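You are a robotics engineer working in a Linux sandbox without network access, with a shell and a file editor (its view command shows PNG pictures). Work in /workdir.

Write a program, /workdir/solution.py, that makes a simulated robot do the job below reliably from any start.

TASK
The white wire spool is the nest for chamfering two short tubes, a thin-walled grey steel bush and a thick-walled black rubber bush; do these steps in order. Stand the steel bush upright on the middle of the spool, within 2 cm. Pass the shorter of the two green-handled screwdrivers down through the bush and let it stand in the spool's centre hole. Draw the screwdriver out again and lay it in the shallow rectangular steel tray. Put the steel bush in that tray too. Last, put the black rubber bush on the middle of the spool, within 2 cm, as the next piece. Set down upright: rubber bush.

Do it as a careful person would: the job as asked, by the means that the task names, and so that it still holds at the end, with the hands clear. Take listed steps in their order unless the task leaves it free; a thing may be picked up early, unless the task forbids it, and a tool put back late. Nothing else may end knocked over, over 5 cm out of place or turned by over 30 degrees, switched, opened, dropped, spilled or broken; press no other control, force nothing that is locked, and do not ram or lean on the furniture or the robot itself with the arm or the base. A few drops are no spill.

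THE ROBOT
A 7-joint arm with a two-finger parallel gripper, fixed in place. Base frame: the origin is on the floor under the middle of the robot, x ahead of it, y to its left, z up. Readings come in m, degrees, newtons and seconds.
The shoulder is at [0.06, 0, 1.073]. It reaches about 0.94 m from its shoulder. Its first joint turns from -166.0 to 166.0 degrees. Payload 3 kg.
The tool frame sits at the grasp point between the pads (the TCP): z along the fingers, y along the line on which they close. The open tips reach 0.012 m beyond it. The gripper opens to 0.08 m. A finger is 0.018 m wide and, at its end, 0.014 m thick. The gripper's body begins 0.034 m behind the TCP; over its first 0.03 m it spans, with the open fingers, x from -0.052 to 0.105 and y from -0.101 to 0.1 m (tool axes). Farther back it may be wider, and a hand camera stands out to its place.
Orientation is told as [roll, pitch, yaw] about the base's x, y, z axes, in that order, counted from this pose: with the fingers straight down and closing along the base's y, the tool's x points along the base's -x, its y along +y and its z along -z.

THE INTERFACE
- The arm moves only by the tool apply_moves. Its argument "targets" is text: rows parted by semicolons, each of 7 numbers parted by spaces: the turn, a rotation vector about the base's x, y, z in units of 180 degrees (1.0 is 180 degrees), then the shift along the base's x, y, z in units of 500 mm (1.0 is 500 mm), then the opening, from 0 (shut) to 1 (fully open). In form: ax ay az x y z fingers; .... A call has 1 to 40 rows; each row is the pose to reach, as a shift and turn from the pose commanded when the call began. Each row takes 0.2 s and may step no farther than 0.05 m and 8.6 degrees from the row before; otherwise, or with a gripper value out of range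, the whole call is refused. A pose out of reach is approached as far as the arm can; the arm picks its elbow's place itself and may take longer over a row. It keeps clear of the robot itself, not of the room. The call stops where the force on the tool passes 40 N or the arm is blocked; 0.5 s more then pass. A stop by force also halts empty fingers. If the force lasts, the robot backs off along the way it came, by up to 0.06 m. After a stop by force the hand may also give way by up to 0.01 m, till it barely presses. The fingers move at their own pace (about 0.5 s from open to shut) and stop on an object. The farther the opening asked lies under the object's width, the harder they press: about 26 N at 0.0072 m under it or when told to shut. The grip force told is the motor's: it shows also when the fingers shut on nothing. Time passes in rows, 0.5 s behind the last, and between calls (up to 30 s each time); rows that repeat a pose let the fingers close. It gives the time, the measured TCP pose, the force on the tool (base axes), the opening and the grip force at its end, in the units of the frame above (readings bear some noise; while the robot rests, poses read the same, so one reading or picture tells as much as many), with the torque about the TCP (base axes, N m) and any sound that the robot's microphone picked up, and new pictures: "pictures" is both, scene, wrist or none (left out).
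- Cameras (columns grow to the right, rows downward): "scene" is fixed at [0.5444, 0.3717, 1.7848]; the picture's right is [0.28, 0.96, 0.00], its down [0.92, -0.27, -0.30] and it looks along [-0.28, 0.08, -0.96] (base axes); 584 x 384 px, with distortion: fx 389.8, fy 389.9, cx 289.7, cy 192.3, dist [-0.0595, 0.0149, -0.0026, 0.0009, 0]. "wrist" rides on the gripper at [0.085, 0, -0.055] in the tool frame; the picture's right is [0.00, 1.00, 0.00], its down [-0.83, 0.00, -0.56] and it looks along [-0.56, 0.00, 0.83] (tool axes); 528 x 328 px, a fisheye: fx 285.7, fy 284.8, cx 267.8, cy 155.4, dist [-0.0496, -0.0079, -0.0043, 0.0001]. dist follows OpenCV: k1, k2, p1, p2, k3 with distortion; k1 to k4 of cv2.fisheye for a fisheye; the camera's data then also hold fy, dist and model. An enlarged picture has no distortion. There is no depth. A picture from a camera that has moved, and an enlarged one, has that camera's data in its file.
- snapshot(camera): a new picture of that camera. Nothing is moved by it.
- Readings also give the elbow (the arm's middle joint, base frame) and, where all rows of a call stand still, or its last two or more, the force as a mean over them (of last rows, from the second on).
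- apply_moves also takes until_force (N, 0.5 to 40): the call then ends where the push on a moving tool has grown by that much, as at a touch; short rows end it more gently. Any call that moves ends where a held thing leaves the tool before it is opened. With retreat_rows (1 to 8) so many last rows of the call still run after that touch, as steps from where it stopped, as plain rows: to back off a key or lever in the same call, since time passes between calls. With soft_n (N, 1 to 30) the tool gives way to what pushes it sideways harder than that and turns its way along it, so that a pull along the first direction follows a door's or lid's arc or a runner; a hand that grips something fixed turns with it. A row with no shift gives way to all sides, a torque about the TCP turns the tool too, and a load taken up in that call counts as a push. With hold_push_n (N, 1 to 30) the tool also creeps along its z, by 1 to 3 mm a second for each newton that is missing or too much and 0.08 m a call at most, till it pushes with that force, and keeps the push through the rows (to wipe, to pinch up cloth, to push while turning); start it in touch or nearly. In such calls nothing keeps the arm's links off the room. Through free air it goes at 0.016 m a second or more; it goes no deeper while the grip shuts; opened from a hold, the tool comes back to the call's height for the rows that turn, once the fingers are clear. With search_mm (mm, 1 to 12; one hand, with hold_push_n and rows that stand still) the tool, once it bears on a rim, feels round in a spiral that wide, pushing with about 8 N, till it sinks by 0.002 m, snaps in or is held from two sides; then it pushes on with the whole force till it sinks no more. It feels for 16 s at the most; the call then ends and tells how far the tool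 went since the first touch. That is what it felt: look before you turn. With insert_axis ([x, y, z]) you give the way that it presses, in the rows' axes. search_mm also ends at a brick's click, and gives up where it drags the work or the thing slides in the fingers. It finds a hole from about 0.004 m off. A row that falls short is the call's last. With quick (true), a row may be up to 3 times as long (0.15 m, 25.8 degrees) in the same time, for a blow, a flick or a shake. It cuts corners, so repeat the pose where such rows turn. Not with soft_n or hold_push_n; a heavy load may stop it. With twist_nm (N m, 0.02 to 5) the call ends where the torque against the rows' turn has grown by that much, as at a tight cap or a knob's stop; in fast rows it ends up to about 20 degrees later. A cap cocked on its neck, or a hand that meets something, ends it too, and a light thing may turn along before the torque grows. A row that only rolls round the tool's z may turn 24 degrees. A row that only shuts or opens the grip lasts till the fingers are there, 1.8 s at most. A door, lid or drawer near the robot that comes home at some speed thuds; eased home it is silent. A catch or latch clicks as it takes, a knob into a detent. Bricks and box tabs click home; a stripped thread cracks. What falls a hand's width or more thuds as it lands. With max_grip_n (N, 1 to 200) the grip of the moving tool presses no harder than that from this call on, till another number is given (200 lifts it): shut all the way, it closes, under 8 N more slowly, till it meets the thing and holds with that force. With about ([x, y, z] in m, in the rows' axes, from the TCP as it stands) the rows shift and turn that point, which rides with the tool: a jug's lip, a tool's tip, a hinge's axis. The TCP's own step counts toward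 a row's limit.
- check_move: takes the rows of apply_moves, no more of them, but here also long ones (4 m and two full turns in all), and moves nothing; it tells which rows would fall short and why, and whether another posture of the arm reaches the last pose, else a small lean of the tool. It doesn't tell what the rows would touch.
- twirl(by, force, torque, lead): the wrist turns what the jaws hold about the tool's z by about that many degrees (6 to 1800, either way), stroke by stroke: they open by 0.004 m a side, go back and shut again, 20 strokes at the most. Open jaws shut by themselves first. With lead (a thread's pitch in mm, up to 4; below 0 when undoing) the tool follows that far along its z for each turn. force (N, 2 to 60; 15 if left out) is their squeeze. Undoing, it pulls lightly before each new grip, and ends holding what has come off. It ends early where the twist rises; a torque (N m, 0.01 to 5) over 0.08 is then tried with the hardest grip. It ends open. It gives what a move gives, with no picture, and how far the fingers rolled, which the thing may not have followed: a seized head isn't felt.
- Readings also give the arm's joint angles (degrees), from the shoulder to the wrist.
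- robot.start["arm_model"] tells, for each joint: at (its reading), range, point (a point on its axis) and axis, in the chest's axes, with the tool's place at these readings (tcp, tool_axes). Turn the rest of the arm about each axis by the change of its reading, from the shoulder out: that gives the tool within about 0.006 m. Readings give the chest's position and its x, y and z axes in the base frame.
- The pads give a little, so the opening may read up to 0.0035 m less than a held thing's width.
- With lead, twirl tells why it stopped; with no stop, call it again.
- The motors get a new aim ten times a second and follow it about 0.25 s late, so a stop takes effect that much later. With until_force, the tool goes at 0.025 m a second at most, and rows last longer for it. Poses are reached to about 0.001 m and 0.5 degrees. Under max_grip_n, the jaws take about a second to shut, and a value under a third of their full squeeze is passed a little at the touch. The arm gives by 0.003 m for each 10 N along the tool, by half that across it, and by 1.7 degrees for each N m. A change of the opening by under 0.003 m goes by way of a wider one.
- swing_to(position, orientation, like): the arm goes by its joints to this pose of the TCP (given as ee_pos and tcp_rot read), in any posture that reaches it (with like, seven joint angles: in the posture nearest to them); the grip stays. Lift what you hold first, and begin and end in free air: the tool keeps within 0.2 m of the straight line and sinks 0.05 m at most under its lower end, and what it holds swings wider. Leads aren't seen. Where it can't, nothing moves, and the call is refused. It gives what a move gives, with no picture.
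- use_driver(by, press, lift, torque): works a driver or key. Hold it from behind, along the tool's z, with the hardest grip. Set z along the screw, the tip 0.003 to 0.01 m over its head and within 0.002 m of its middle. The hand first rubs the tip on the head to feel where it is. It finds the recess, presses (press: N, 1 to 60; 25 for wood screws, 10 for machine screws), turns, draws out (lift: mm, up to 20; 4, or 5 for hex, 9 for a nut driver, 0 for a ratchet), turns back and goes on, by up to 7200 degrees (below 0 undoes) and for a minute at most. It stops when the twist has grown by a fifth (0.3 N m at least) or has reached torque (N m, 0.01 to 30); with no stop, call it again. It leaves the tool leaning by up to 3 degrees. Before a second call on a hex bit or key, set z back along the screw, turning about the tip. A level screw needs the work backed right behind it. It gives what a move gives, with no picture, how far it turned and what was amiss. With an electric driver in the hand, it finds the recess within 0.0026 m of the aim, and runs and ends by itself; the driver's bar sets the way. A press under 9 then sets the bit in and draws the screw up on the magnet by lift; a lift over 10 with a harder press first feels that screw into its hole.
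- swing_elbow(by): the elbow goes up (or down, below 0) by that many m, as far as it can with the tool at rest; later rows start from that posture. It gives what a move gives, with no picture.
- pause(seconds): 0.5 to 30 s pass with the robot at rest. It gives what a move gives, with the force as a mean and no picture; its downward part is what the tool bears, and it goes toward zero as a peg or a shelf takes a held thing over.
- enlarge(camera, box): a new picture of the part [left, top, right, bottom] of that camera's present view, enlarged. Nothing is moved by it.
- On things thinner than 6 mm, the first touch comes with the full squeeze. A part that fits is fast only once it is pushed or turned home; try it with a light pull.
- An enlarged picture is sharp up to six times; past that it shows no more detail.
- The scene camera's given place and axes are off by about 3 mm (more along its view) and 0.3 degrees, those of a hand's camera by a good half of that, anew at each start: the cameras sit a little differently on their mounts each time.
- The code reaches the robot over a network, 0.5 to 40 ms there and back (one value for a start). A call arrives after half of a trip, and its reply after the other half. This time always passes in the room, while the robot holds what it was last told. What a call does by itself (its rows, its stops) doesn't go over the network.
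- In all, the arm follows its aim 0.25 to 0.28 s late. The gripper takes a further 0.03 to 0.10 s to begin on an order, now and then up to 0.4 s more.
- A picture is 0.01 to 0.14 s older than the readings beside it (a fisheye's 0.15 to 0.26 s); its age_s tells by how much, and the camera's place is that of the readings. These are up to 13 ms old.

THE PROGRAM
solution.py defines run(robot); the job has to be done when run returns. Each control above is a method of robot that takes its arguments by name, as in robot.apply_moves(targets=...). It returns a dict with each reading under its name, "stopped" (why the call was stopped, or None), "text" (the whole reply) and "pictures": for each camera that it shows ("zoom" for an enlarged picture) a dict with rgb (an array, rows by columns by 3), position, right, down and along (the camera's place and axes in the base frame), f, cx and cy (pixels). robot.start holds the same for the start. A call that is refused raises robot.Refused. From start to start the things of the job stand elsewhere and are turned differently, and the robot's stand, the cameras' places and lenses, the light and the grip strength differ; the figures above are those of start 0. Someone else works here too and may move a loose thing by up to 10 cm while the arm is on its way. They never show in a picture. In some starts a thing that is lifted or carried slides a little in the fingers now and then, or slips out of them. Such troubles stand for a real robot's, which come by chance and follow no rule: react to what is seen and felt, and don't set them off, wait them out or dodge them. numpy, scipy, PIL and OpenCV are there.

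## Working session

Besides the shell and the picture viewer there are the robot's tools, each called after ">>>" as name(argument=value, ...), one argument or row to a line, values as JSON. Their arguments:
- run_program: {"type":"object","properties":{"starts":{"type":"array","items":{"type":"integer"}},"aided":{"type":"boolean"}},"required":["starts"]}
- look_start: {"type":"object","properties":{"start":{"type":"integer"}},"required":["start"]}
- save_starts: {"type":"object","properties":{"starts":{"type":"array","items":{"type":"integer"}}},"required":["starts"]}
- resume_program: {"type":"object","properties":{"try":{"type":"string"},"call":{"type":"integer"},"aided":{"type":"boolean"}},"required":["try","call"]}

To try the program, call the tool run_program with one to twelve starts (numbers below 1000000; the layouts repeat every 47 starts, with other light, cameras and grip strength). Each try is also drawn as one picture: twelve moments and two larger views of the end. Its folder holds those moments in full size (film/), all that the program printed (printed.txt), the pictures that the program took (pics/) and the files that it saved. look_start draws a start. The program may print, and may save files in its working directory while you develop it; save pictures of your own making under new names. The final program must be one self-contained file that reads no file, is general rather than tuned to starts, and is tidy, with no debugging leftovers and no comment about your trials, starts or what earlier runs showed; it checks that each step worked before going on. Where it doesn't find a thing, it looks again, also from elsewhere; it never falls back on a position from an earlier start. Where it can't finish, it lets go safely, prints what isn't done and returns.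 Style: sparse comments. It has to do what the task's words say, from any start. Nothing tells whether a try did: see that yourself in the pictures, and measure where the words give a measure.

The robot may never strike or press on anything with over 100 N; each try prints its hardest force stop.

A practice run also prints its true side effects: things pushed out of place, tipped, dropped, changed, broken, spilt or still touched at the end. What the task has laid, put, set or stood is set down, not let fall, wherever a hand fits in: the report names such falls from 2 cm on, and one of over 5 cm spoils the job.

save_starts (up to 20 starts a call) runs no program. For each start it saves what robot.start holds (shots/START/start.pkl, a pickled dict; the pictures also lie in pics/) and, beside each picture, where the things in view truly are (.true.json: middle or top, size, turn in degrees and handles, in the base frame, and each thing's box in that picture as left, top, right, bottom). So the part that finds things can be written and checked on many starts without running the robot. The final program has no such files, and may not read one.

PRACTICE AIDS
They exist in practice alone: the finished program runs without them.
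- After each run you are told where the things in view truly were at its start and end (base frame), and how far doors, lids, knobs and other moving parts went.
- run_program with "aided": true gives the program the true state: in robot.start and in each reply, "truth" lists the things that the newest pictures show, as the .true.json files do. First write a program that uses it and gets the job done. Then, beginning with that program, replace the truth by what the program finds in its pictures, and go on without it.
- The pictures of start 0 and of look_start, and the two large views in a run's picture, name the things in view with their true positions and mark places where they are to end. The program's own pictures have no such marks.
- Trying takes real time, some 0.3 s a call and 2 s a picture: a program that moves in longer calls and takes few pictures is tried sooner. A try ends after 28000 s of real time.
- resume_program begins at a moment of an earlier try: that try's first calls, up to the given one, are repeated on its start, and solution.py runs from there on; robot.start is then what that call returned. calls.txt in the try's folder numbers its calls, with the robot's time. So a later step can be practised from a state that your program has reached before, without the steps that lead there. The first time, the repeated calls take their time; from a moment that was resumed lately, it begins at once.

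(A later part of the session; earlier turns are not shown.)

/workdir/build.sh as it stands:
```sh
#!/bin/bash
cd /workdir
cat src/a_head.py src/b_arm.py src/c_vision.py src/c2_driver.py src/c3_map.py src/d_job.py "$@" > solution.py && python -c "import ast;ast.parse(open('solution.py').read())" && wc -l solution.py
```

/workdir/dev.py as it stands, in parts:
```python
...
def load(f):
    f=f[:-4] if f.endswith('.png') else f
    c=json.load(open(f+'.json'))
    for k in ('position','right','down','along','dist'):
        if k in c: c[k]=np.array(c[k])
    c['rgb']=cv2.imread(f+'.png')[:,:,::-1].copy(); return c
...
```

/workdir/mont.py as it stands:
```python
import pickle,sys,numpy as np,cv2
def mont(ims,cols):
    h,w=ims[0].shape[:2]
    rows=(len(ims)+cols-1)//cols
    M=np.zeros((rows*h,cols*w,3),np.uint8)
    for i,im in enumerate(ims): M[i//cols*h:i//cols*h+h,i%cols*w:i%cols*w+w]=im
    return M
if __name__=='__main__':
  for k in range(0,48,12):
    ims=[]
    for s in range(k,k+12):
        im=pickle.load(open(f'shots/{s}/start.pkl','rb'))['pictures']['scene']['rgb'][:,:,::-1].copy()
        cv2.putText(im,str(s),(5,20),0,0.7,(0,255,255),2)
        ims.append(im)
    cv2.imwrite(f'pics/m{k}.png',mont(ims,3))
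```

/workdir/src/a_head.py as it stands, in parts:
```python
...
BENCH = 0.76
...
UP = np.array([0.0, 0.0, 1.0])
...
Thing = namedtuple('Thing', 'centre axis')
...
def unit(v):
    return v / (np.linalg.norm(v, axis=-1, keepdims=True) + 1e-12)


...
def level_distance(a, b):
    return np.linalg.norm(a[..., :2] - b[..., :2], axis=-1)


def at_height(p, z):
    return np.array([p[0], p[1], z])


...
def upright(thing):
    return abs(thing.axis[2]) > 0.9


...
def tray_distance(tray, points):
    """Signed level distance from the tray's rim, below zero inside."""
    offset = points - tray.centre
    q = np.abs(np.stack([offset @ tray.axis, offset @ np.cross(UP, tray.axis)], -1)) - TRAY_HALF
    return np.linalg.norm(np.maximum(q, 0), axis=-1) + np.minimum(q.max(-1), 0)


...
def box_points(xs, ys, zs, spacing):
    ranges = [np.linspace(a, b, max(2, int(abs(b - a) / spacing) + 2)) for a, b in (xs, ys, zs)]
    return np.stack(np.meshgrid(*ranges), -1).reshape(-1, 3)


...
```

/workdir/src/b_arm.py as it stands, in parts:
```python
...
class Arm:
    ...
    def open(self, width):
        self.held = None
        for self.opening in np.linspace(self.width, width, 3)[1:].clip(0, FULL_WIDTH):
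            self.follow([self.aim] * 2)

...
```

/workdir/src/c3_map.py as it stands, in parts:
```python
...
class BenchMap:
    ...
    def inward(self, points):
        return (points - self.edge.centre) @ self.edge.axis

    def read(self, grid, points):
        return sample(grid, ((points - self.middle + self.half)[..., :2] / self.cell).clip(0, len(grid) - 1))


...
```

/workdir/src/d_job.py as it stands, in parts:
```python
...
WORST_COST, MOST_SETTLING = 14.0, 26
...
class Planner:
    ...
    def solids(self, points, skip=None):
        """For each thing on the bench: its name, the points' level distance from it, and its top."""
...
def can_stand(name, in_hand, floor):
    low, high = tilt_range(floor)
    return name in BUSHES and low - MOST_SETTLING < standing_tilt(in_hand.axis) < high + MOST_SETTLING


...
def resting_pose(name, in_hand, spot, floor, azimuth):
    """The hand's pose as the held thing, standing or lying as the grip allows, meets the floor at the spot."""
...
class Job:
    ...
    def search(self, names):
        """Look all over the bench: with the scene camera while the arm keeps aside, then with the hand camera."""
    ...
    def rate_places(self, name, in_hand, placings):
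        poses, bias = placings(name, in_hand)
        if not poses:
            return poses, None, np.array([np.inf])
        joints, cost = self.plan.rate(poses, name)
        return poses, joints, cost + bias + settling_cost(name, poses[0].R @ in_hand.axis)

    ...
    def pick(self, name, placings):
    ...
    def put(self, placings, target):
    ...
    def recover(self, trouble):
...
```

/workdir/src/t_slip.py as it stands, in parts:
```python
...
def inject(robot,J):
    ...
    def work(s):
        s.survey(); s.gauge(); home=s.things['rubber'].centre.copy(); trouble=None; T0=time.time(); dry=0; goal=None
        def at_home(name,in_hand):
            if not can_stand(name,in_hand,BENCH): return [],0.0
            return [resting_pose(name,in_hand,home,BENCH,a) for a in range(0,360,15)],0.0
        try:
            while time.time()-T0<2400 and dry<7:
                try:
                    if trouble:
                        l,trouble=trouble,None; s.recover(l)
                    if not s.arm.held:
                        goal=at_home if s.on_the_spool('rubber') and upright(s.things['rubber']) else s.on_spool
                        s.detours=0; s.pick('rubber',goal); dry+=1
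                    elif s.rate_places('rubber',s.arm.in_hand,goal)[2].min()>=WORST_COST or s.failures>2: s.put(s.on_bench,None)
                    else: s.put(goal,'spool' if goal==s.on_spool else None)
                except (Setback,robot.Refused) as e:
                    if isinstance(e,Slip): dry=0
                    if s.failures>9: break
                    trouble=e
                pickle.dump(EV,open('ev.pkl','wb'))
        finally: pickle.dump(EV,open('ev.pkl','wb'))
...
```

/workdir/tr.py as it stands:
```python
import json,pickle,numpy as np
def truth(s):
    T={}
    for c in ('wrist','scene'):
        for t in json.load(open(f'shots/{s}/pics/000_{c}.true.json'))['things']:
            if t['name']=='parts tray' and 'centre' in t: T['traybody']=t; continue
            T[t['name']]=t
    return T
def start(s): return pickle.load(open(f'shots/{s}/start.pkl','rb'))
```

```bash
cd /workdir && ls runs/025_start24 && grep -h SLIPTEXT runs/025_start*/log.txt | cut -c1-150 | head -4; cat > sl2.py <<'E'
from lib import *
import re,os
def events(pat):
    out=[]
    for d in sorted(glob.glob(f'runs/{pat}_*')):
        if not os.path.exists(d+'/ev.pkl'): continue
        EV=pickle.load(open(d+'/ev.pkl','rb'))
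        for i,e in enumerate(EV):
            if e['kind']!='slip': continue
            g=[x for x in EV[:i] if x['kind']=='grip'][-1]
            nxt=next((k for k in range(i+1,len(EV)) if EV[k]['kind']=='slip'),len(EV))
            lk=[x for x in EV[i+1:nxt] if x['kind']=='look' and x['true']]
            if not lk: out.append(dict(run=d[5:],e=e,g=g,after=None)); continue
            st=[x for x in lk if x['true']['tilt']<20 or x['true']['tilt']>160]
            out.append(dict(run=d[5:],e=e,g=g,after=lk[0],stand=st[0] if st else None))
    return out
if __name__=='__main__':
    for o in events(sys.argv[1]):
        e,g,a=o['e'],o['g'],o['after']
        row=re.search(r'row (\d+)',e['stopped'] or '')
        print(o['run'][4:],'t %.0f dt %.1f'%(e['t1'],e['t1']-g['t']),'row',row and row.group(1),'/',len(e['poses']),'from',g['true']['centre'],g['true']['tilt'],'hand',e['end'][0],'to',a and (a['true']['centre'],a['true']['tilt']),'then',a and o['stand'] and o['stand']['true']['tilt'])
E
python sl2.py 025; for s in 24 34 285 292 299 313; do echo $s lifts $(grep -c " grip " runs/025_start$s/log.txt) slips $(grep -c SLIPTEXT runs/025_start$s/log.txt); done; tail -25 runs/025_start34/log.txt | cut -c1-170
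```

```text
calls.txt
ev.pkl
film
film.png
log.pkl
log.txt
pics
printed.txt
solution.py
 165.2 SLIPTEXT stopped in row 9: the held thing left the tool; the commanded pose is now the measured one | : [0.255, 0.13, 1.3012] joints allow a tu
  48.9 SLIPTEXT stopped in row 7: the held thing left the tool; the commanded pose is now the measured one | 46.1, 1.3] elbow: [0.2365, 0.021, 1.3471]
 111.8 SLIPTEXT stopped in row 6: the held thing left the tool; the commanded pose is now the measured one | , 41.3, 2.8] elbow: [0.1427, 0.0053, 1.38
 196.3 SLIPTEXT stopped in row 6: the held thing left the tool; the commanded pose is now the measured one | , 41.2, -9.0] elbow: [0.1483, 0.0041, 1.3
start24 t 165 dt 4.2 row 9 / 14 from [0.633, 0.282, 0.773] 0 hand [0.551 0.39  0.852] to ([0.595, 0.302, 0.773], 90) then 180
start285 t 49 dt 3.7 row 7 / 12 from [0.621, 0.048, 0.773] 0 hand [0.563 0.036 0.856] to ([0.642, -0.005, 0.773], 90) then 179
start285 t 112 dt 2.1 row 6 / 6 from [0.445, 0.027, 0.829] 179 hand [0.445 0.026 0.874] to ([0.446, 0.027, 0.829], 179) then 179
start285 t 196 dt 2.4 row 6 / 6 from [0.449, 0.021, 0.829] 179 hand [0.45  0.02  0.874] to ([0.451, 0.017, 0.829], 179) then 179
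start285 t 347 dt 2.2 row 6 / 6 from [0.449, 0.021, 0.829] 179 hand [0.449 0.021 0.874] to ([0.444, 0.02, 0.829], 179) then 179
start299 t 106 dt 3.7 row 7 / 14 from [0.554, 0.491, 0.773] 0 hand [0.468 0.509 0.853] to ([0.563, 0.445, 0.773], 90) then 0
start299 t 217 dt 4.5 row 11 / 13 from [0.554, 0.491, 0.773] 0 hand [0.375 0.5   0.869] to ([0.448, 0.54, 0.773], 90) then 0
start299 t 360 dt 1.7 row None / 6 from [0.323, 0.486, 0.828] 0 hand [0.323 0.486 0.871] to ([0.322, 0.487, 0.828], 0) then 0
start299 t 414 dt 2.2 row 6 / 6 from [0.554, 0.491, 0.773] 0 hand [0.553 0.491 0.817] to ([0.553, 0.49, 0.773], 0) then 0
start299 t 589 dt 1.7 row None / 6 from [0.326, 0.488, 0.828] 0 hand [0.325 0.487 0.872] to ([0.324, 0.488, 0.828], 0) then 0
start299 t 669 dt 2.3 row 6 / 6 from [0.327, 0.486, 0.828] 0 hand [0.327 0.487 0.872] to ([0.327, 0.483, 0.828], 0) then 0
start299 t 754 dt 2.0 row 6 / 6 from [0.328, 0.487, 0.828] 0 hand [0.327 0.487 0.873] to ([0.327, 0.487, 0.828], 0) then 0
start299 t 833 dt 30.5 row 13 / 24 from [0.554, 0.491, 0.773] 0 hand [0.387 0.464 0.879] to ([0.498, 0.475, 0.773], 90) then 180
start313 t 133 dt 1.7 row None / 6 from [0.43, 0.438, 0.829] 1 hand [0.429 0.439 0.871] to ([0.428, 0.436, 0.829], 1) then 1
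start313 t 298 dt 1.7 row None / 6 from [0.591, 0.383, 0.773] 0 hand [0.591 0.383 0.816] to ([0.612, 0.396, 0.773], 90) then None
start34 t 44 dt 4.3 row 10 / 24 from [0.678, 0.329, 0.773] 0 hand [0.564 0.445 0.853] to ([0.608, 0.457, 0.773], 180) then 180
24 lifts 12 slips 1
34 lifts 7 slips 2
285 lifts 18 slips 5
292 lifts 7 slips 0
299 lifts 33 slips 8
313 lifts 10 slips 2
 344.6     bush #158 0.09 steel lying [0.614 0.534 0.776]
 344.6   find rubber #158 False  
 350.0     bush #160 0.66 steel up [0.351 0.59  0.77 ]
 350.0     topshows 0.68
 350.0     bush #161 0.14 steel up [0.472 0.553 0.774]
 350.0     bush #162 0.08 steel lying [0.598 0.718 0.78 ]
 350.0     bush #163 0.12 steel lying [0.686 0.655 0.78 ]
 350.0     bush #164 0.07 steel lying [0.511 0.643 0.78 ]
 350.0     bush #165 0.01 steel lying [0.622 0.521 0.776]
 350.0   find rubber #165 False  
 355.7     bush #167 0.10 steel lying [0.23  0.778 0.776]
 355.7     bush #168 0.07 steel lying [0.243 0.787 0.776]
 355.7     bush #169 0.07 steel up [0.246 0.607 0.77 ]
 355.7     bush #170 0.05 steel up [0.236 0.615 0.77 ]
 355.7     bush #171 0.04 steel lying [0.3   0.826 0.776]
 355.7     bush #172 -0.02 steel lying [0.489 0.886 0.776]
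 355.7   find rubber #172 False  
Giving up: the rubber bush could not be found.
 355.7 leave (705s)
Not done: stand the steel bush on the spool.
Not done: stand the screwdriver in the spool.
Not done: lay the screwdriver in the tray.
Not done: put the steel bush in the tray.
Not done: stand the rubber bush on the spool.
 362.5 end (710s)Traceback (most recent call last):
  File "/workdir/sl2.py", line 21, in <module>
    print(o['run'][4:],'t %.0f dt %.1f'%(e['t1'],e['t1']-g['t']),'row',row and row.group(1),'/',len(e['poses']),'from',g['true']['centre'],g['true']['tilt'],'hand',e['end'][0],'to',a and (a['true']['centre'],a['true']['tilt']),'then',a and o['stand'] and o['stand']['true']['tilt'])
                                                                                                                       ~~~~~~~~~^^^^^^^^^^
TypeError: 'NoneType' object is not subscriptable
```

```bash
cd /workdir && cat > sl3.py <<'E'
from sl2 import *
def release(e,back):
    P=np.array([e['start'][0]]+[p for p,_ in e['poses']]); Rs=[e['start'][1]]+[R for _,R in e['poses']]
    C=np.array([p+R@e['in_hand'][0] for p,R in zip(P,Rs)])
    m=re.search(r'row (\d+)',e['stopped'] or ''); n=int(m.group(1)) if m else len(e['poses'])+2
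    u=np.clip(n-back,0,len(P)-1); f=lambda u:np.array([np.interp(u,np.arange(len(P)),C[:,k]) for k in range(3)])
    return f(u),(f(u+.5)-f(u-.5))/.2,Rs[int(round(u))]
if __name__=='__main__':
  for o in events(sys.argv[1]):
    e,g,a=o['e'],o['g'],o['after']
    if not a or not g['true']: continue
    p,v,R=release(e,float(sys.argv[2]))
    d=(np.array(a['true']['centre'])-p)*1e3
    # believed top before, true flip state before
    before_flip=(g['true']['tilt']>90)!=(g['est'][1][2]<0) if abs(g['true']['tilt']-90)>60 else None
    ax=a['est'][1]; top=None
    if o['stand'] is not None and before_flip is not None:
        after_flip=(o['stand']['true']['tilt']>90)!=(o['stand']['est'][1][2]<0)
        top=ax*(1 if after_flip==before_flip else -1)
    X=unit(R[:,0]*[1,1,0]); Y=np.cross(UP,X)
    fr=lambda w:np.array([w@X,w@Y])
    print('%-9s t%4.0f h %3.0f v %s vz %4.0f | d(tool) %s |d| %3.0f | tilt %3d | top(tool) %s | angle(d,top) %s'%(o['run'][4:],e['t1'],(p[2]-a['true']['centre'][2])*1e3,fr(v*1e3).round(),v[2]*1e3,fr(d).round(),np.hypot(*d[:2]),a['true']['tilt'],None if top is None else np.r_[fr(top),top[2]].round(2), None if top is None or abs(top[2])>.5 else round(np.degrees(np.arccos(unit(d*[1,1,0])@top)))))
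E
python sl3.py 025 3.5; grep -n "SLIPTEXT" runs/025_start34/log.txt | cut -c1-100; awk '/SLIPTEXT/{n++} n==2' runs/025_start34/log.txt | head -30 | cut -c1-150;  grep -B14 -m2 SLIPTEXT runs/025_start34/log.txt | tail -15 | cut -c1-170
```

```text
start24   t 165 h  75 v [ 69. -80.] vz    0 | d(tool) [-20.  58.] |d|  62 | tilt  90 | top(tool) [ 0.1  1.  -0. ] | angle(d,top) 25
start285  t  49 h  76 v [88. 19.] vz   -0 | d(tool) [-47.  47.] |d|  66 | tilt  90 | top(tool) [-0.82 -0.58  0.  ] | angle(d,top) 80
start285  t 112 h  19 v [0. 0.] vz   40 | d(tool) [-2. -0.] |d|   2 | tilt 179 | top(tool) [0. 0. 1.] | angle(d,top) None
start285  t 196 h  17 v [-0. -0.] vz   40 | d(tool) [-1.  4.] |d|   4 | tilt 179 | top(tool) [0. 0. 1.] | angle(d,top) None
start285  t 347 h  19 v [-0. -0.] vz   40 | d(tool) [ 4. -1.] |d|   4 | tilt 179 | top(tool) [0. 0. 1.] | angle(d,top) None
start299  t 106 h  75 v [-124.   -1.] vz    0 | d(tool) [ 59. -44.] |d|  74 | tilt  90 | top(tool) [ 0.23 -0.97 -0.  ] | angle(d,top) 40
start299  t 217 h  80 v [  18. -102.] vz   18 | d(tool) [-37.  30.] |d|  48 | tilt  90 | top(tool) [-0.98 -0.21  0.  ] | angle(d,top) 51
start299  t 360 h  36 v [0. 0.] vz   40 | d(tool) [ 0. -1.] |d|   1 | tilt   0 | top(tool) [0. 0. 1.] | angle(d,top) None
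start299  t 414 h  20 v [0. 0.] vz   40 | d(tool) [1. 1.] |d|   1 | tilt   0 | top(tool) [0. 0. 1.] | angle(d,top) None
start299  t 589 h  35 v [0. 0.] vz   40 | d(tool) [1. 0.] |d|   1 | tilt   0 | top(tool) [0. 0. 1.] | angle(d,top) None
start299  t 669 h  20 v [0. 0.] vz   40 | d(tool) [0. 3.] |d|   3 | tilt   0 | top(tool) [0. 0. 1.] | angle(d,top) None
start299  t 754 h  20 v [0. 0.] vz   40 | d(tool) [1. 0.] |d|   1 | tilt   0 | top(tool) [0. 0. 1.] | angle(d,top) None
start299  t 833 h 108 v [-10.  27.] vz   -9 | d(tool) [-87.  84.] |d| 121 | tilt  90 | top(tool) [-0.89  0.45  0.  ] | angle(d,top) 17
start313  t 133 h  36 v [0. 0.] vz   40 | d(tool) [-1. -1.] |d|   2 | tilt   1 | top(tool) [0. 0. 1.] | angle(d,top) None
start313  t 298 h  36 v [0. 0.] vz   40 | d(tool) [21. 13.] |d|  25 | tilt  90 | top(tool) None | angle(d,top) None
start34   t  44 h  75 v [-47. 105.] vz   -0 | d(tool) [31. 23.] |d|  38 | tilt 180 | top(tool) [ 0.  0. -1.] | angle(d,top) None
32:  43.8 SLIPTEXT stopped in row 10: the held thing left the tool; the commanded pose is now the me
171: 251.0 SLIPTEXT stopped in row 9: the held thing left the tool; the commanded pose is now the me
 251.0 SLIPTEXT stopped in row 9: the held thing left the tool; the commanded pose is now the measured one | 704, 1.302] joints allow a turn about the
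 251.0 recover the rubber bush slipped out of the fingers (440s)
the rubber bush slipped out of the fingers; trying again
 255.1 look rubber (444s)
 256.6     bush #51 -0.14 steel lying [0.349 0.545 0.776]
 256.6     bush #52 0.73 steel up [0.35 0.59 0.77]
 256.6     topshows 0.59
 256.6     bush #53 0.73 steel up [0.35 0.59 0.77]
 256.6     topshows 0.48
 256.6     bush #54 0.28 steel lying [0.276 0.583 0.776]
 256.6     bush #55 0.10 steel lying [0.465 0.543 0.78 ]
 256.6     bush #56 -0.01 steel up [0.484 0.562 0.774]
 256.6     bush #57 0.10 steel up [0.245 0.548 0.825]
 256.6   find rubber #57 False  
 263.6     bush #59 -0.18 steel up [0.361 0.54  0.77 ]
 263.6     bush #60 0.67 steel up [0.35 0.59 0.77]
 263.6     topshows 0.42
 263.6     bush #61 0.14 steel lying [0.276 0.583 0.776]
 263.6     bush #62 0.22 steel up [0.471 0.554 0.774]
 263.6     bush #63 0.08 steel lying [0.262 0.542 0.776]
 263.6     bush #64 0.06 steel lying [0.534 0.501 0.776]
 263.6     bush #64 0.14 steel up [0.266 0.539 0.825]
 263.6   find rubber #64 False  
 270.3     bush #66 -0.16 steel up [0.373 0.56  0.77 ]
 270.3     bush #67 0.50 steel up [0.351 0.589 0.77 ]
 270.3     topshows 0.72
 270.3     bush #68 0.23 steel lying [0.275 0.582 0.776]
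 270.3     bush #69 0.13 steel up [0.474 0.554 0.774]
 270.3     bush #70 0.09 steel up [0.583 0.704 0.774]
 270.3     bush #71 0.18 steel lying [0.279 0.583 0.78 ]
 230.4 look rubber (409s)
 232.8     find_spool ['0.60', '-0.46', '-0.46']
 232.8   find spool #46 True [0.213 0.572 0.815]  -
 232.8     bush #47 0.79 rubber up [0.213 0.57  0.828]
 232.8   find rubber #47 True [0.213 0.57  0.828] [0. 0. 1.] -
 232.8   wire #47 200
 236.3   wire #48 105
 236.3   grasp cost 0.52
 239.7     bush #49 0.77 rubber up [0.213 0.57  0.828]
 239.7   find rubber #49 True [0.213 0.57  0.828] [0. 0. 1.] -
 245.3   lower False -0.9 mm above end
 246.8   grip 0.0293 [-0.571 -0.     3.202] [-0. -0. -1.]
 248.6 put at_home None (436s)
 251.0    STOP stopped in row 9: the held thing left the tool; th [0.3666, 0.5431, 0.8604] [2.2, -2.3, -1.0] 0.0
 251.0 SLIPTEXT stopped in row 9: the held thing left the tool; the commanded pose is now the measured one | 704, 1.302] joints allow a turn about the tool's z of: [210.0
```

```bash
cd /workdir && grep -n "^def \|^class " src/c_vision.py && sed -n '/^def bush_outline/,/^def find_strands/p' src/c_vision.py | head -190
```

```text
3:def sample(image, uv):
11:def disc(radius):
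16:def edge_field(image, sigma):
26:class View:
120:class TopView:
154:def circle(radius, count=48):
160:def climb(score, start, steps, rounds):
173:def spool_fit(view, centres, sigma):
179:def spool_score(view, centre):
189:def find_spool(view, centre, half):
202:def spool_height(view, centre):
212:def tray_outline(angles, inset=0.0):
222:def tray_fit(view, x, gap, least_seen=0.6):
236:def find_tray(view, centre, half):
251:def find_bench_edge(view, shoulder):
268:def bush_outline(tube, centres, axes, eye):
301:def bush_fit(view, tube, centres, axes, sigma):
307:def resting_bush(tube, x, floor):
314:def fit_bush(view, tube, point, floor, lying):
329:def bush_score(view, tube, thing):
344:def end_rings(tube, centre, toward, radii, count):
350:def facing_end(view, thing):
354:def rubber_shows(view, thing):
363:def best_bush(view, point, floor):
374:def top_shows(view, centre, toward):
388:def bush_spots(view, centre, half, floor, count, allowed):
400:def find_strands(view, centre):
def bush_outline(tube, centres, axes, eye):
    """For a batch of poses: segments of the silhouette and of the edges within it, and how open the bore shows."""
    sight = eye - centres
    ahead = np.sum(sight * axes, -1, keepdims=True)
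    radial = sight - ahead * axes
    aside = np.linalg.norm(radial, axis=-1, keepdims=True) + 1e-9
    a, u = (axes * np.where(ahead < 0, -1, 1))[:, None], unit(radial)[:, None]
    w = np.cross(a, u)
    near, far = (centres[:, None] + a * side * tube.height / 2 for side in (1, -1))
    limb = np.arccos(np.minimum(1, tube.outer / aside))
    k = np.minimum(0.9, tube.height / (np.abs(ahead) + tube.height / 2))
    crossing = (tube.inner ** 2 * (2 - k) - aside ** 2 * k) / (2 * tube.inner * (1 - k) * aside)
    hidden = np.arccos(np.clip(crossing, -1, 1))

    def arc(centre, radius, start, end, count):
        span = (end - start) / count + 0 * limb
        angle = (start + span * (np.arange(count) + 0.5))[..., None]
        return (centre + radius * (np.cos(angle) * u + np.sin(angle) * w),
                radius * span[..., None] * (np.cos(angle) * w - np.sin(angle) * u))

    def side_line(angle):
        points = near + tube.outer * (np.cos(angle) * u + np.sin(angle) * w)
        points = points - a * tube.height * np.linspace(0.1, 0.9, 5)[:, None]
        return points, np.broadcast_to(a * tube.height / 5, points.shape)

    silhouette = [arc(near, tube.outer, limb, 2 * np.pi - limb, 20), arc(far, tube.outer, -limb, limb, 14),
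                  side_line(limb[..., None]), side_line(-limb[..., None])]
    within = [arc(near, tube.inner, 0, 2 * np.pi, 24), arc(near, tube.outer, -limb, limb, 12),
              arc(far, tube.inner, hidden, 2 * np.pi - hidden, 10)]
    openness = np.clip(3 * (np.abs(ahead) - tube.height / 2) / np.hypot(ahead, aside) - 0.3, 0, 1)[:, 0]
    return *([np.concatenate(part, 1) for part in zip(*parts)] for parts in (silhouette, within)), openness


def bush_fit(view, tube, centres, axes, sigma):
    silhouette, within, openness = bush_outline(tube, centres, axes, view.eye)
    share = openness * (0.45 if tube.inner > tube.outer / 2 else 0.2)
    return (1 - share) * view.fit(*silhouette, sigma)[0] + share * view.fit(*within, sigma)[0] + 0.1 * (openness - 1)


def resting_bush(tube, x, floor):
    """Centres and axes for rows of (x, y) standing, or of (x, y, bearing) lying."""
    if x.shape[1] == 2:
        return np.c_[x, [floor + tube.height / 2] * len(x)], np.tile(UP, (len(x), 1))
    return np.c_[x[:, :2], [floor + tube.lying_height] * len(x)], heading(x[:, 2])


def fit_bush(view, tube, point, floor, lying):
    def score(x, blur):
        return bush_fit(view, tube, *resting_bush(tube, x, floor), blur / view.pixel_size(point))

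    best = np.array([*point[:2], 80.0][:2 + lying])
    for reach, count, turns, blur in ((0.015, 11, np.arange(-80, 90, 20), 0.0018),
                                      (0.0036, 7 if lying else 13, np.arange(-12, 13, 6), 0.0006)):
        ticks = np.linspace(-reach, reach, count)
        grid = best + np.stack(np.meshgrid(*[ticks, ticks, turns][:len(best)]), -1).reshape(-1, len(best))
        best = grid[np.argmax(score(grid, blur))]
    best = climb(lambda x: score(x, 0.0004), best, [0.0004, 0.0004, 2][:len(best)], 2)
    centres, axes = resting_bush(tube, best[None], floor)
    return Thing(centres[0], axes[0])


def bush_score(view, tube, thing):
    """Edges where the model has them, an outline that is closed all round, and something dark in it."""
    sigma = 0.0005 / view.pixel_size(thing.centre)
    points, steps = (part[0] for part in bush_outline(tube, thing.centre[None], thing.axis[None], view.eye)[0])
    match, length, clear = view.match(points, steps, sigma)
    outward = unit(view.project(points) - view.project(thing.centre))
    weights = length * np.maximum(0, heading(np.arange(0, 360, 45))[:, :2] @ outward.T) ** 4
    sectors = np.sort((weights * clear) @ match / weights.sum(1))
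    around, inside = (thing.centre + np.vstack([k * (points - thing.centre) for k in scales])
                      for scales in ((1.5, 1.9), (0.2, 0.45, 0.65, 0.85)))
    dark = np.nan_to_num(view.tone(around, 0.6) - view.tone(inside, 0.1))
    return (0.7 * bush_fit(view, tube, thing.centre[None], thing.axis[None], sigma)[0] + 0.3 * sectors[:3].mean()
            - 0.3 * max(0, 0.7 - dark) - 0.03 * (not upright(thing)))


def end_rings(tube, centre, toward, radii, count):
    """Circles of these radii on the end of a bush that faces `toward`."""
    ring = Rotation.align_vectors([toward], [UP])[0].apply(circle(1.0, count)[0])
    return centre + toward * tube.height / 2 + np.asarray(radii)[:, None, None] * ring


def facing_end(view, thing):
    return thing.axis * np.sign(thing.axis @ (view.eye - thing.centre))


def rubber_shows(view, thing):
    """Whether the near end is an even face with a small dark bore (near 1) or not (near -1)."""
    toward = facing_end(view, thing)
    face, bore = (end_rings(BUSHES['rubber'], thing.centre, toward, radii, 36)
                  for radii in ((0.007, 0.009, 0.011), (0.001, 0.002, 0.003)))
    contrast = view.tone(face) - view.tone(bore, 0.25) - (view.tone(face, 0.9) - view.tone(face, 0.1))
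    return np.nan_to_num(np.clip(contrast, -1, 1)) * min(1, 3 * toward @ unit(view.eye - thing.centre))


def best_bush(view, point, floor):
    """The bush, standing or lying, that best explains what shows at the point: score, name and pose."""
    fits = []
    for name, tube in (*BUSHES.items(), ('steel', STEEL_FOOT)):
        for lying in (False, True):
            thing = fit_bush(view, tube, point, floor, lying)
            bonus = 0.12 * rubber_shows(view, thing) - 0.14 if name == 'rubber' else 0
            fits.append((bush_score(view, tube, thing) + bonus, name, thing))
    return best_fit(fits)


def top_shows(view, centre, toward):
    """Whether the steel bush's end that faces `toward` is its top (near 1) or its foot (near -1)."""
    tube, step = BUSHES['steel'], 0.00005
    points = end_rings(tube, centre, toward, np.arange(0.0115, 0.0185, step), 180)
    rings = sample(view.log, view.project(points))
    slopes = ndimage.gaussian_filter(rings, (2, 1.5, 0), order=(1, 0, 0), mode='nearest')
    slopes = np.linalg.norm(slopes, axis=2) * view.sees(points)
    crests = slopes * (slopes == ndimage.maximum_filter1d(slopes, 13, axis=0))
    edges = ndimage.gaussian_filter1d(np.tanh(crests / 0.02) ** 2, 2.5, axis=0)
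    walls = [round((end.outer - end.inner) / step) for end in (tube, STEEL_FOOT)]
    thin, thick = (np.sum(edges[wall:] * edges[:-wall]) for wall in walls)
    return (thin - thick) / (thin + thick + 2)


def bush_spots(view, centre, half, floor, count, allowed):
    """Places on one level where something small stands out."""
    top = TopView(view, at_height(centre, floor + 0.015), half + 0.04, 0.002)
    shade = top.log.mean(2)
    dark = np.clip(top.blur(shade, 0.025) - top.blur(shade, 0.007), -0.2, 0.4)
    strength = np.linalg.norm(top.field, axis=2)
    alone = top.blur(strength, 0.012) - top.blur(strength, 0.035)
    score = (top.response(*circle(0.015)) + dark + 1.5 * alone) * top.clear * allowed(top.points)
    cells = top.peaks(score * (level_distance(top.points, centre) < half), count, 0.025)
    return [(value, point, floor) for value, point in zip(score[cells], top.points[cells])]


def find_strands(view, centre):
```

```bash
cd /workdir && python - <<'E'
s=open('src/t_slip.py').read()
a=s.index("        def at_home(name,in_hand):"); b=s.index("                except (Setback,robot.Refused) as e:")
s=s[:a]+'''        rng=np.random.default_rng(1); spot=[home]; bench=s.eyes.map
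        C=at_height(s.arm.kinematics.shoulder,BENCH)+box_points((-.8,.8),(-.8,.8),(0,0),.02)[::2]
        room=np.minimum(bench.inward(C)-.03,bench.read(bench.to_used,C)+.02)
        for o,dist,_ in s.plan.solids(C,'rubber'): room=np.minimum(room,tray_distance(s.things['tray'],C) if o=='tray' else dist-.02*(o=='spool'))
        far=level_distance(C,s.arm.kinematics.shoulder); C=C[(room>.06)&(far<.76)&(far>.35)]
        def choose():
            here=s.things['rubber'].centre; d=level_distance(C,here); way=here+(C-here)[:,None]*np.linspace(0,1,8)[:,None]
            clear=level_distance(way,s.things['spool'].centre).min(1)
            spot[0]=C[np.argmin(abs(d-.25)*4+rng.random(len(C))*.5+10*np.maximum(0,.14-clear))]
        def at_home(name,in_hand):
            if not can_stand(name,in_hand,BENCH): return [],0.0
            return [resting_pose(name,in_hand,spot[0],BENCH,a) for a in range(0,360,15)],0.0
        try:
            while time.time()-T0<3600 and dry<13:
                try:
                    if trouble:
                        l,trouble=trouble,None; s.recover(l)
                    if not s.arm.held:
                        r=s.things['rubber']
                        if upright(r): s.things['rubber']=Thing(r.centre,UP)
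                        goal=at_home if upright(r) else s.on_spool; choose()
                        s.detours=0; s.pick('rubber',goal); dry+=1
                    elif s.rate_places('rubber',s.arm.in_hand,goal)[2].min()>=WORST_COST or s.failures>2: s.put(s.on_bench,None)
                    else: s.put(goal,'spool' if goal==s.on_spool else None)
'''+s[b:]
open('src/t_slip.py','w').write(s)
E
./build.sh src/t_log.py src/t_slip.py && python - <<'E'
from lib import *
# dry check of the spot chooser's shapes
C=np.zeros((5,3)); here=np.ones(3); print((here+(C-here)[:,None]*np.linspace(0,1,8)[:,None]).shape)
E
```

```text
1964 solution.py
(5, 8, 3)
```

>>> run_program(
  starts=[24,34,285,292,295,297,298,299,305,313],
  aided=true,
)

```text
start 24: the program ran to its end; ended at 402 s after 358 calls; force stops 0; side effects: none; picture: runs/026_start24/film.png
truly, at the start (base frame, m): steel bush middle [0.173, 0.8, 0.77], turned 151.0 degrees; winding wire spool middle [0.467, 0.471, 0.787], turned 161.0 degrees; short screwdriver middle [0.244, 0.621, 0.77], turned -46.0 degrees; parts tray top [0.548, 0.713, 0.764], turned -137.0 degrees; hard rubber bush middle [0.632, 0.293, 0.773], turned -67.0 degrees
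truly, at the end (base frame, m): steel bush middle [0.173, 0.8, 0.77], turned 151.0 degrees; winding wire spool middle [0.467, 0.471, 0.787], turned 161.0 degrees; short screwdriver middle [0.244, 0.621, 0.77], turned -46.0 degrees; parts tray top [0.548, 0.713, 0.764], turned -137.0 degrees; hard rubber bush middle [0.602, 0.209, 0.773], turned -58.0 degrees; plastic tub middle [0.785, 0.488, 0.803], turned 135.0 degrees; winding wire middle [0.531, 0.528, 0.778]; rewound fan stator middle [0.99, 0.354, 0.837], turned -155.0 degrees; rewound fan bottom cover middle [0.99, 0.354, 0.778], turned -155.0 degrees

start 34: the program ran to its end; ended at 1437 s after 1315 calls; force stops 0; side effects: spare bushes tipped; picture: runs/026_start34/film.png
truly, at the start (base frame, m): steel bush middle [0.351, 0.59, 0.77], turned 18.0 degrees; winding wire spool middle [0.214, 0.573, 0.787], turned -49.0 degrees; short screwdriver middle [0.263, 0.798, 0.77], turned 30.0 degrees; parts tray top [0.575, 0.596, 0.764], turned -126.0 degrees; hard rubber bush middle [0.678, 0.329, 0.773], turned 163.0 degrees
truly, at the end (base frame, m): 
truly, parts that move: combination pliers handle turns from 0 (shut) to 32 (open) degrees: 0 at the start, 0 to 0 on the way, 0 at the end

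start 285: the program ran to its end; ended at 2201 s after 1989 calls; force stops 1, the hardest at 40 N; side effects: spare bushes tipped; picture: runs/026_start285/film.png
truly, at the start (base frame, m): steel bush middle [0.572, 0.555, 0.77], turned 160.0 degrees; winding wire spool middle [0.45, 0.02, 0.788], turned 64.0 degrees; short screwdriver middle [0.445, 0.489, 0.77], turned -23.0 degrees; parts tray top [0.774, 0.077, 0.764], turned -83.0 degrees; hard rubber bush middle [0.621, 0.048, 0.773], turned 1.0 degrees; winding wire middle [0.5, -0.015, 0.767]; parts tray middle [0.774, 0.077, 0.772], turned -83.0 degrees
truly, at the end (base frame, m): 
truly, parts that move: combination pliers handle turns from 0 (shut) to 32 (open) degrees: 0 at the start, 0 to 0 on the way, 0 at the end

start 292: the program ran to its end; ended at 1115 s after 1058 calls; force stops 0; side effects: spare bushes tipped; hard rubber bush was let fall 3 cm into its place; picture: runs/026_start292/film.png
truly, at the start (base frame, m): steel bush middle [0.237, 0.689, 0.77], turned -155.0 degrees; winding wire spool middle [0.261, 0.518, 0.787], turned -56.0 degrees; short screwdriver middle [0.217, 0.759, 0.77], turned -128.0 degrees; parts tray top [0.566, 0.636, 0.764], turned 135.0 degrees; hard rubber bush middle [0.461, 0.499, 0.773], turned -7.0 degrees; winding wire middle [0.16, 0.55, 0.76]
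truly, at the end (base frame, m): steel bush middle [0.237, 0.689, 0.77], turned -155.0 degrees; winding wire spool middle [0.261, 0.518, 0.787], turned -56.0 degrees; short screwdriver middle [0.217, 0.759, 0.77], turned -128.0 degrees; parts tray top [0.566, 0.64, 0.764], turned 136.0 degrees; hard rubber bush middle [0.636, 0.469, 0.773], turned -137.0 degrees; plastic tub middle [0.75, 0.523, 0.803], turned 135.0 degrees; parts tray middle [0.566, 0.64, 0.772], turned 136.0 degrees; leather wallet middle [0.806, 0.718, 0.774], turned 121.0 degrees; slot insulating paper middle [0.716, 0.769, 0.76], its own corners [[0.758, 0.791, 0.76], [0.685, 0.806, 0.76], [0.673, 0.748, 0.76], [0.746, 0.732, 0.76]], 100% lying open; rewound fan stator middle [0.955, 0.389, 0.837], turned -155.0 degrees; rewound fan bottom cover middle [0.955, 0.389, 0.778], turned -155.0 degrees; burnt fan stator middle [0.976, 0.665, 0.837], turned 155.0 degrees; oil can middle [0.951, 0.187, 0.853], turned 155.0 degrees; burnt fan bottom cover middle [0.976, 0.665, 0.778], turned 155.0 degrees

start 295: the program ran to its end; ended at 2234 s after 2139 calls; force stops 0; side effects: spare bushes tipped; picture: runs/026_start295/film.png
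truly, at the start (base frame, m): steel bush middle [0.589, 0.284, 0.77], turned -113.0 degrees; winding wire spool middle [0.52, 0.089, 0.788], turned 54.0 degrees; short screwdriver middle [0.499, 0.358, 0.77], turned 173.0 degrees; parts tray top [0.864, 0.122, 0.764], turned 90.0 degrees; hard rubber bush middle [0.512, -0.122, 0.773], turned -125.0 degrees; winding wire middle [0.561, 0.063, 0.766]
truly, at the end (base frame, m): steel bush middle [0.589, 0.284, 0.77], turned -113.0 degrees; winding wire spool middle [0.517, 0.094, 0.788], turned 56.0 degrees; short screwdriver middle [0.499, 0.358, 0.77], turned 173.0 degrees; parts tray top [0.864, 0.122, 0.764], turned 90.0 degrees; hard rubber bush middle [0.597, -0.234, 0.773], turned 180.0 degrees; plastic tub middle [0.85, -0.16, 0.803], turned 90.0 degrees; oil can middle [0.755, -0.54, 0.853], turned 110.0 degrees; winding wire middle [0.56, 0.064, 0.766]; rewound fan stator middle [0.9, -0.4, 0.837], turned 160.0 degrees; rewound fan bottom cover middle [0.9, -0.4, 0.778], turned 160.0 degrees
truly, parts that move: combination pliers handle turns from 0 (shut) to 32 (open) degrees: 0 at the start, 0 to 0 on the way, 0 at the end

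start 297: the program ran to its end; ended at 1024 s after 904 calls; force stops 0; side effects: spare bushes tipped; picture: runs/026_start297/film.png
truly, at the start (base frame, m): steel bush middle [0.198, 0.754, 0.77], turned -63.0 degrees; winding wire spool middle [0.154, 0.602, 0.787], turned -143.0 degrees; short screwdriver middle [-0.008, 0.761, 0.77], turned -86.0 degrees; parts tray top [0.387, 0.699, 0.764], turned 113.0 degrees; hard rubber bush middle [0.313, 0.433, 0.773], turned -106.0 degrees
truly, at the end (base frame, m): steel bush middle [0.198, 0.754, 0.77], turned -63.0 degrees; winding wire spool middle [0.153, 0.602, 0.787], turned -143.0 degrees; short screwdriver middle [-0.008, 0.761, 0.77], turned -86.0 degrees; parts tray top [0.387, 0.699, 0.764], turned 113.0 degrees; hard rubber bush middle [0.341, 0.446, 0.773], turned -60.0 degrees; parts tray middle [0.387, 0.699, 0.772], turned 113.0 degrees; winding wire middle [0.181, 0.708, 0.776]; plastic tub middle [0.679, 0.523, 0.803], turned 135.0 degrees

start 298: the program ran to its end; ended at 850 s after 755 calls; force stops 0; side effects: spare bushes tipped; picture: runs/026_start298/film.png
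truly, at the start (base frame, m): steel bush middle [0.421, 0.318, 0.77], turned 148.0 degrees; winding wire spool middle [0.585, 0.337, 0.788], turned 116.0 degrees; short screwdriver middle [0.474, 0.564, 0.77], turned 168.0 degrees; parts tray top [0.76, 0.057, 0.764], turned -170.0 degrees; hard rubber bush middle [0.55, 0.082, 0.773], turned -24.0 degrees; winding wire middle [0.618, 0.365, 0.767]
truly, at the end (base frame, m): steel bush middle [0.421, 0.318, 0.77], turned 148.0 degrees; winding wire spool middle [0.583, 0.335, 0.788], turned 120.0 degrees; short screwdriver middle [0.474, 0.564, 0.77], turned 168.0 degrees; parts tray top [0.76, 0.057, 0.764], turned -170.0 degrees; hard rubber bush middle [0.58, -0.186, 0.773], turned 80.0 degrees; plastic tub middle [0.8, -0.11, 0.803], turned 90.0 degrees; oil can middle [0.705, -0.49, 0.853], turned 110.0 degrees; rewound fan stator middle [0.85, -0.35, 0.837], turned 160.0 degrees; rewound fan bottom cover middle [0.85, -0.35, 0.778], turned 160.0 degrees; parts tray middle [0.76, 0.057, 0.772], turned -170.0 degrees
truly, parts that move: combination pliers handle turns from 0 (shut) to 32 (open) degrees: 0 at the start, 0 to 0 on the way, 0 at the end

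start 299: the program ran to its end; ended at 1979 s after 1851 calls; force stops 0; side effects: none; picture: runs/026_start299/film.png
truly, at the start (base frame, m): steel bush middle [0.057, 0.875, 0.77], turned 179.0 degrees; winding wire spool middle [0.326, 0.486, 0.787], turned -137.0 degrees; short screwdriver middle [0.026, 0.738, 0.77], turned 19.0 degrees; parts tray top [0.505, 0.723, 0.764], turned -3.0 degrees; hard rubber bush middle [0.559, 0.486, 0.773], turned 5.0 degrees; winding wire middle [0.344, 0.594, 0.776]
truly, at the end (base frame, m): steel bush middle [0.057, 0.875, 0.77], turned 179.0 degrees; winding wire spool middle [0.326, 0.484, 0.787], turned -137.0 degrees; short screwdriver middle [0.026, 0.738, 0.77], turned 19.0 degrees; parts tray top [0.505, 0.723, 0.764], turned -3.0 degrees; hard rubber bush middle [0.615, 0.373, 0.773], turned -30.0 degrees; plastic tub middle [0.714, 0.559, 0.803], turned 135.0 degrees; oil can middle [0.916, 0.223, 0.853], turned 155.0 degrees; rewound fan stator middle [0.919, 0.424, 0.837], turned -155.0 degrees; rewound fan bottom cover middle [0.919, 0.424, 0.778], turned -155.0 degrees; winding wire middle [0.344, 0.593, 0.776]; parts tray middle [0.505, 0.723, 0.772], turned -3.0 degrees
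truly, parts that move: combination pliers handle turns from 0 (shut) to 32 (open) degrees: 0 at the start, 0 to 0 on the way, 0 at the end

start 305: the program ran to its end; ended at 2245 s after 2081 calls; force stops 1, the hardest at 40 N; side effects: spare bushes tipped; picture: runs/026_start305/film.png
truly, at the start (base frame, m): steel bush middle [0.247, 0.513, 0.77], turned -57.0 degrees; winding wire spool middle [0.079, 0.629, 0.787], turned -171.0 degrees; short screwdriver middle [-0.003, 0.747, 0.77], turned -160.0 degrees; parts tray top [0.429, 0.661, 0.764], turned 173.0 degrees; hard rubber bush middle [0.332, 0.395, 0.773], turned -105.0 degrees
truly, at the end (base frame, m): 
truly, parts that move: combination pliers handle turns from 0 (shut) to 32 (open) degrees: 0 at the start, 0 to 0 on the way, 0 at the end

start 313: the program ran to its end; ended at 2177 s after 1987 calls; force stops 0; side effects: spare bushes tipped; picture: runs/026_start313/film.png
truly, at the start (base frame, m): steel bush middle [0.122, 0.781, 0.77], turned -16.0 degrees; winding wire spool middle [0.431, 0.437, 0.788], turned 170.0 degrees; short screwdriver middle [0.067, 0.612, 0.77], turned 171.0 degrees; parts tray top [0.403, 0.7, 0.764], turned -45.0 degrees; hard rubber bush middle [0.591, 0.386, 0.773], turned 54.0 degrees
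truly, at the end (base frame, m): steel bush middle [0.122, 0.781, 0.77], turned -16.0 degrees; winding wire spool middle [0.427, 0.433, 0.788], turned 171.0 degrees; short screwdriver middle [0.067, 0.612, 0.77], turned 171.0 degrees; parts tray top [0.403, 0.7, 0.764], turned -45.0 degrees; hard rubber bush middle [0.695, 0.237, 0.773], turned -142.0 degrees; oil can middle [0.916, 0.152, 0.853], turned 155.0 degrees; plastic tub middle [0.714, 0.488, 0.803], turned 135.0 degrees; rewound fan stator middle [0.919, 0.354, 0.837], turned -155.0 degrees; rewound fan bottom cover middle [0.919, 0.354, 0.778], turned -155.0 degrees; winding wire middle [0.471, 0.494, 0.769]
truly, parts that move: combination pliers handle turns from 0 (shut) to 32 (open) degrees: 0 at the start, 0 to 0 on the way, 0 at the end; tare key slides from 0 (shut) to 2 (open) mm: -0 at the start, -0 to -0 on the way, -0 at the end
```

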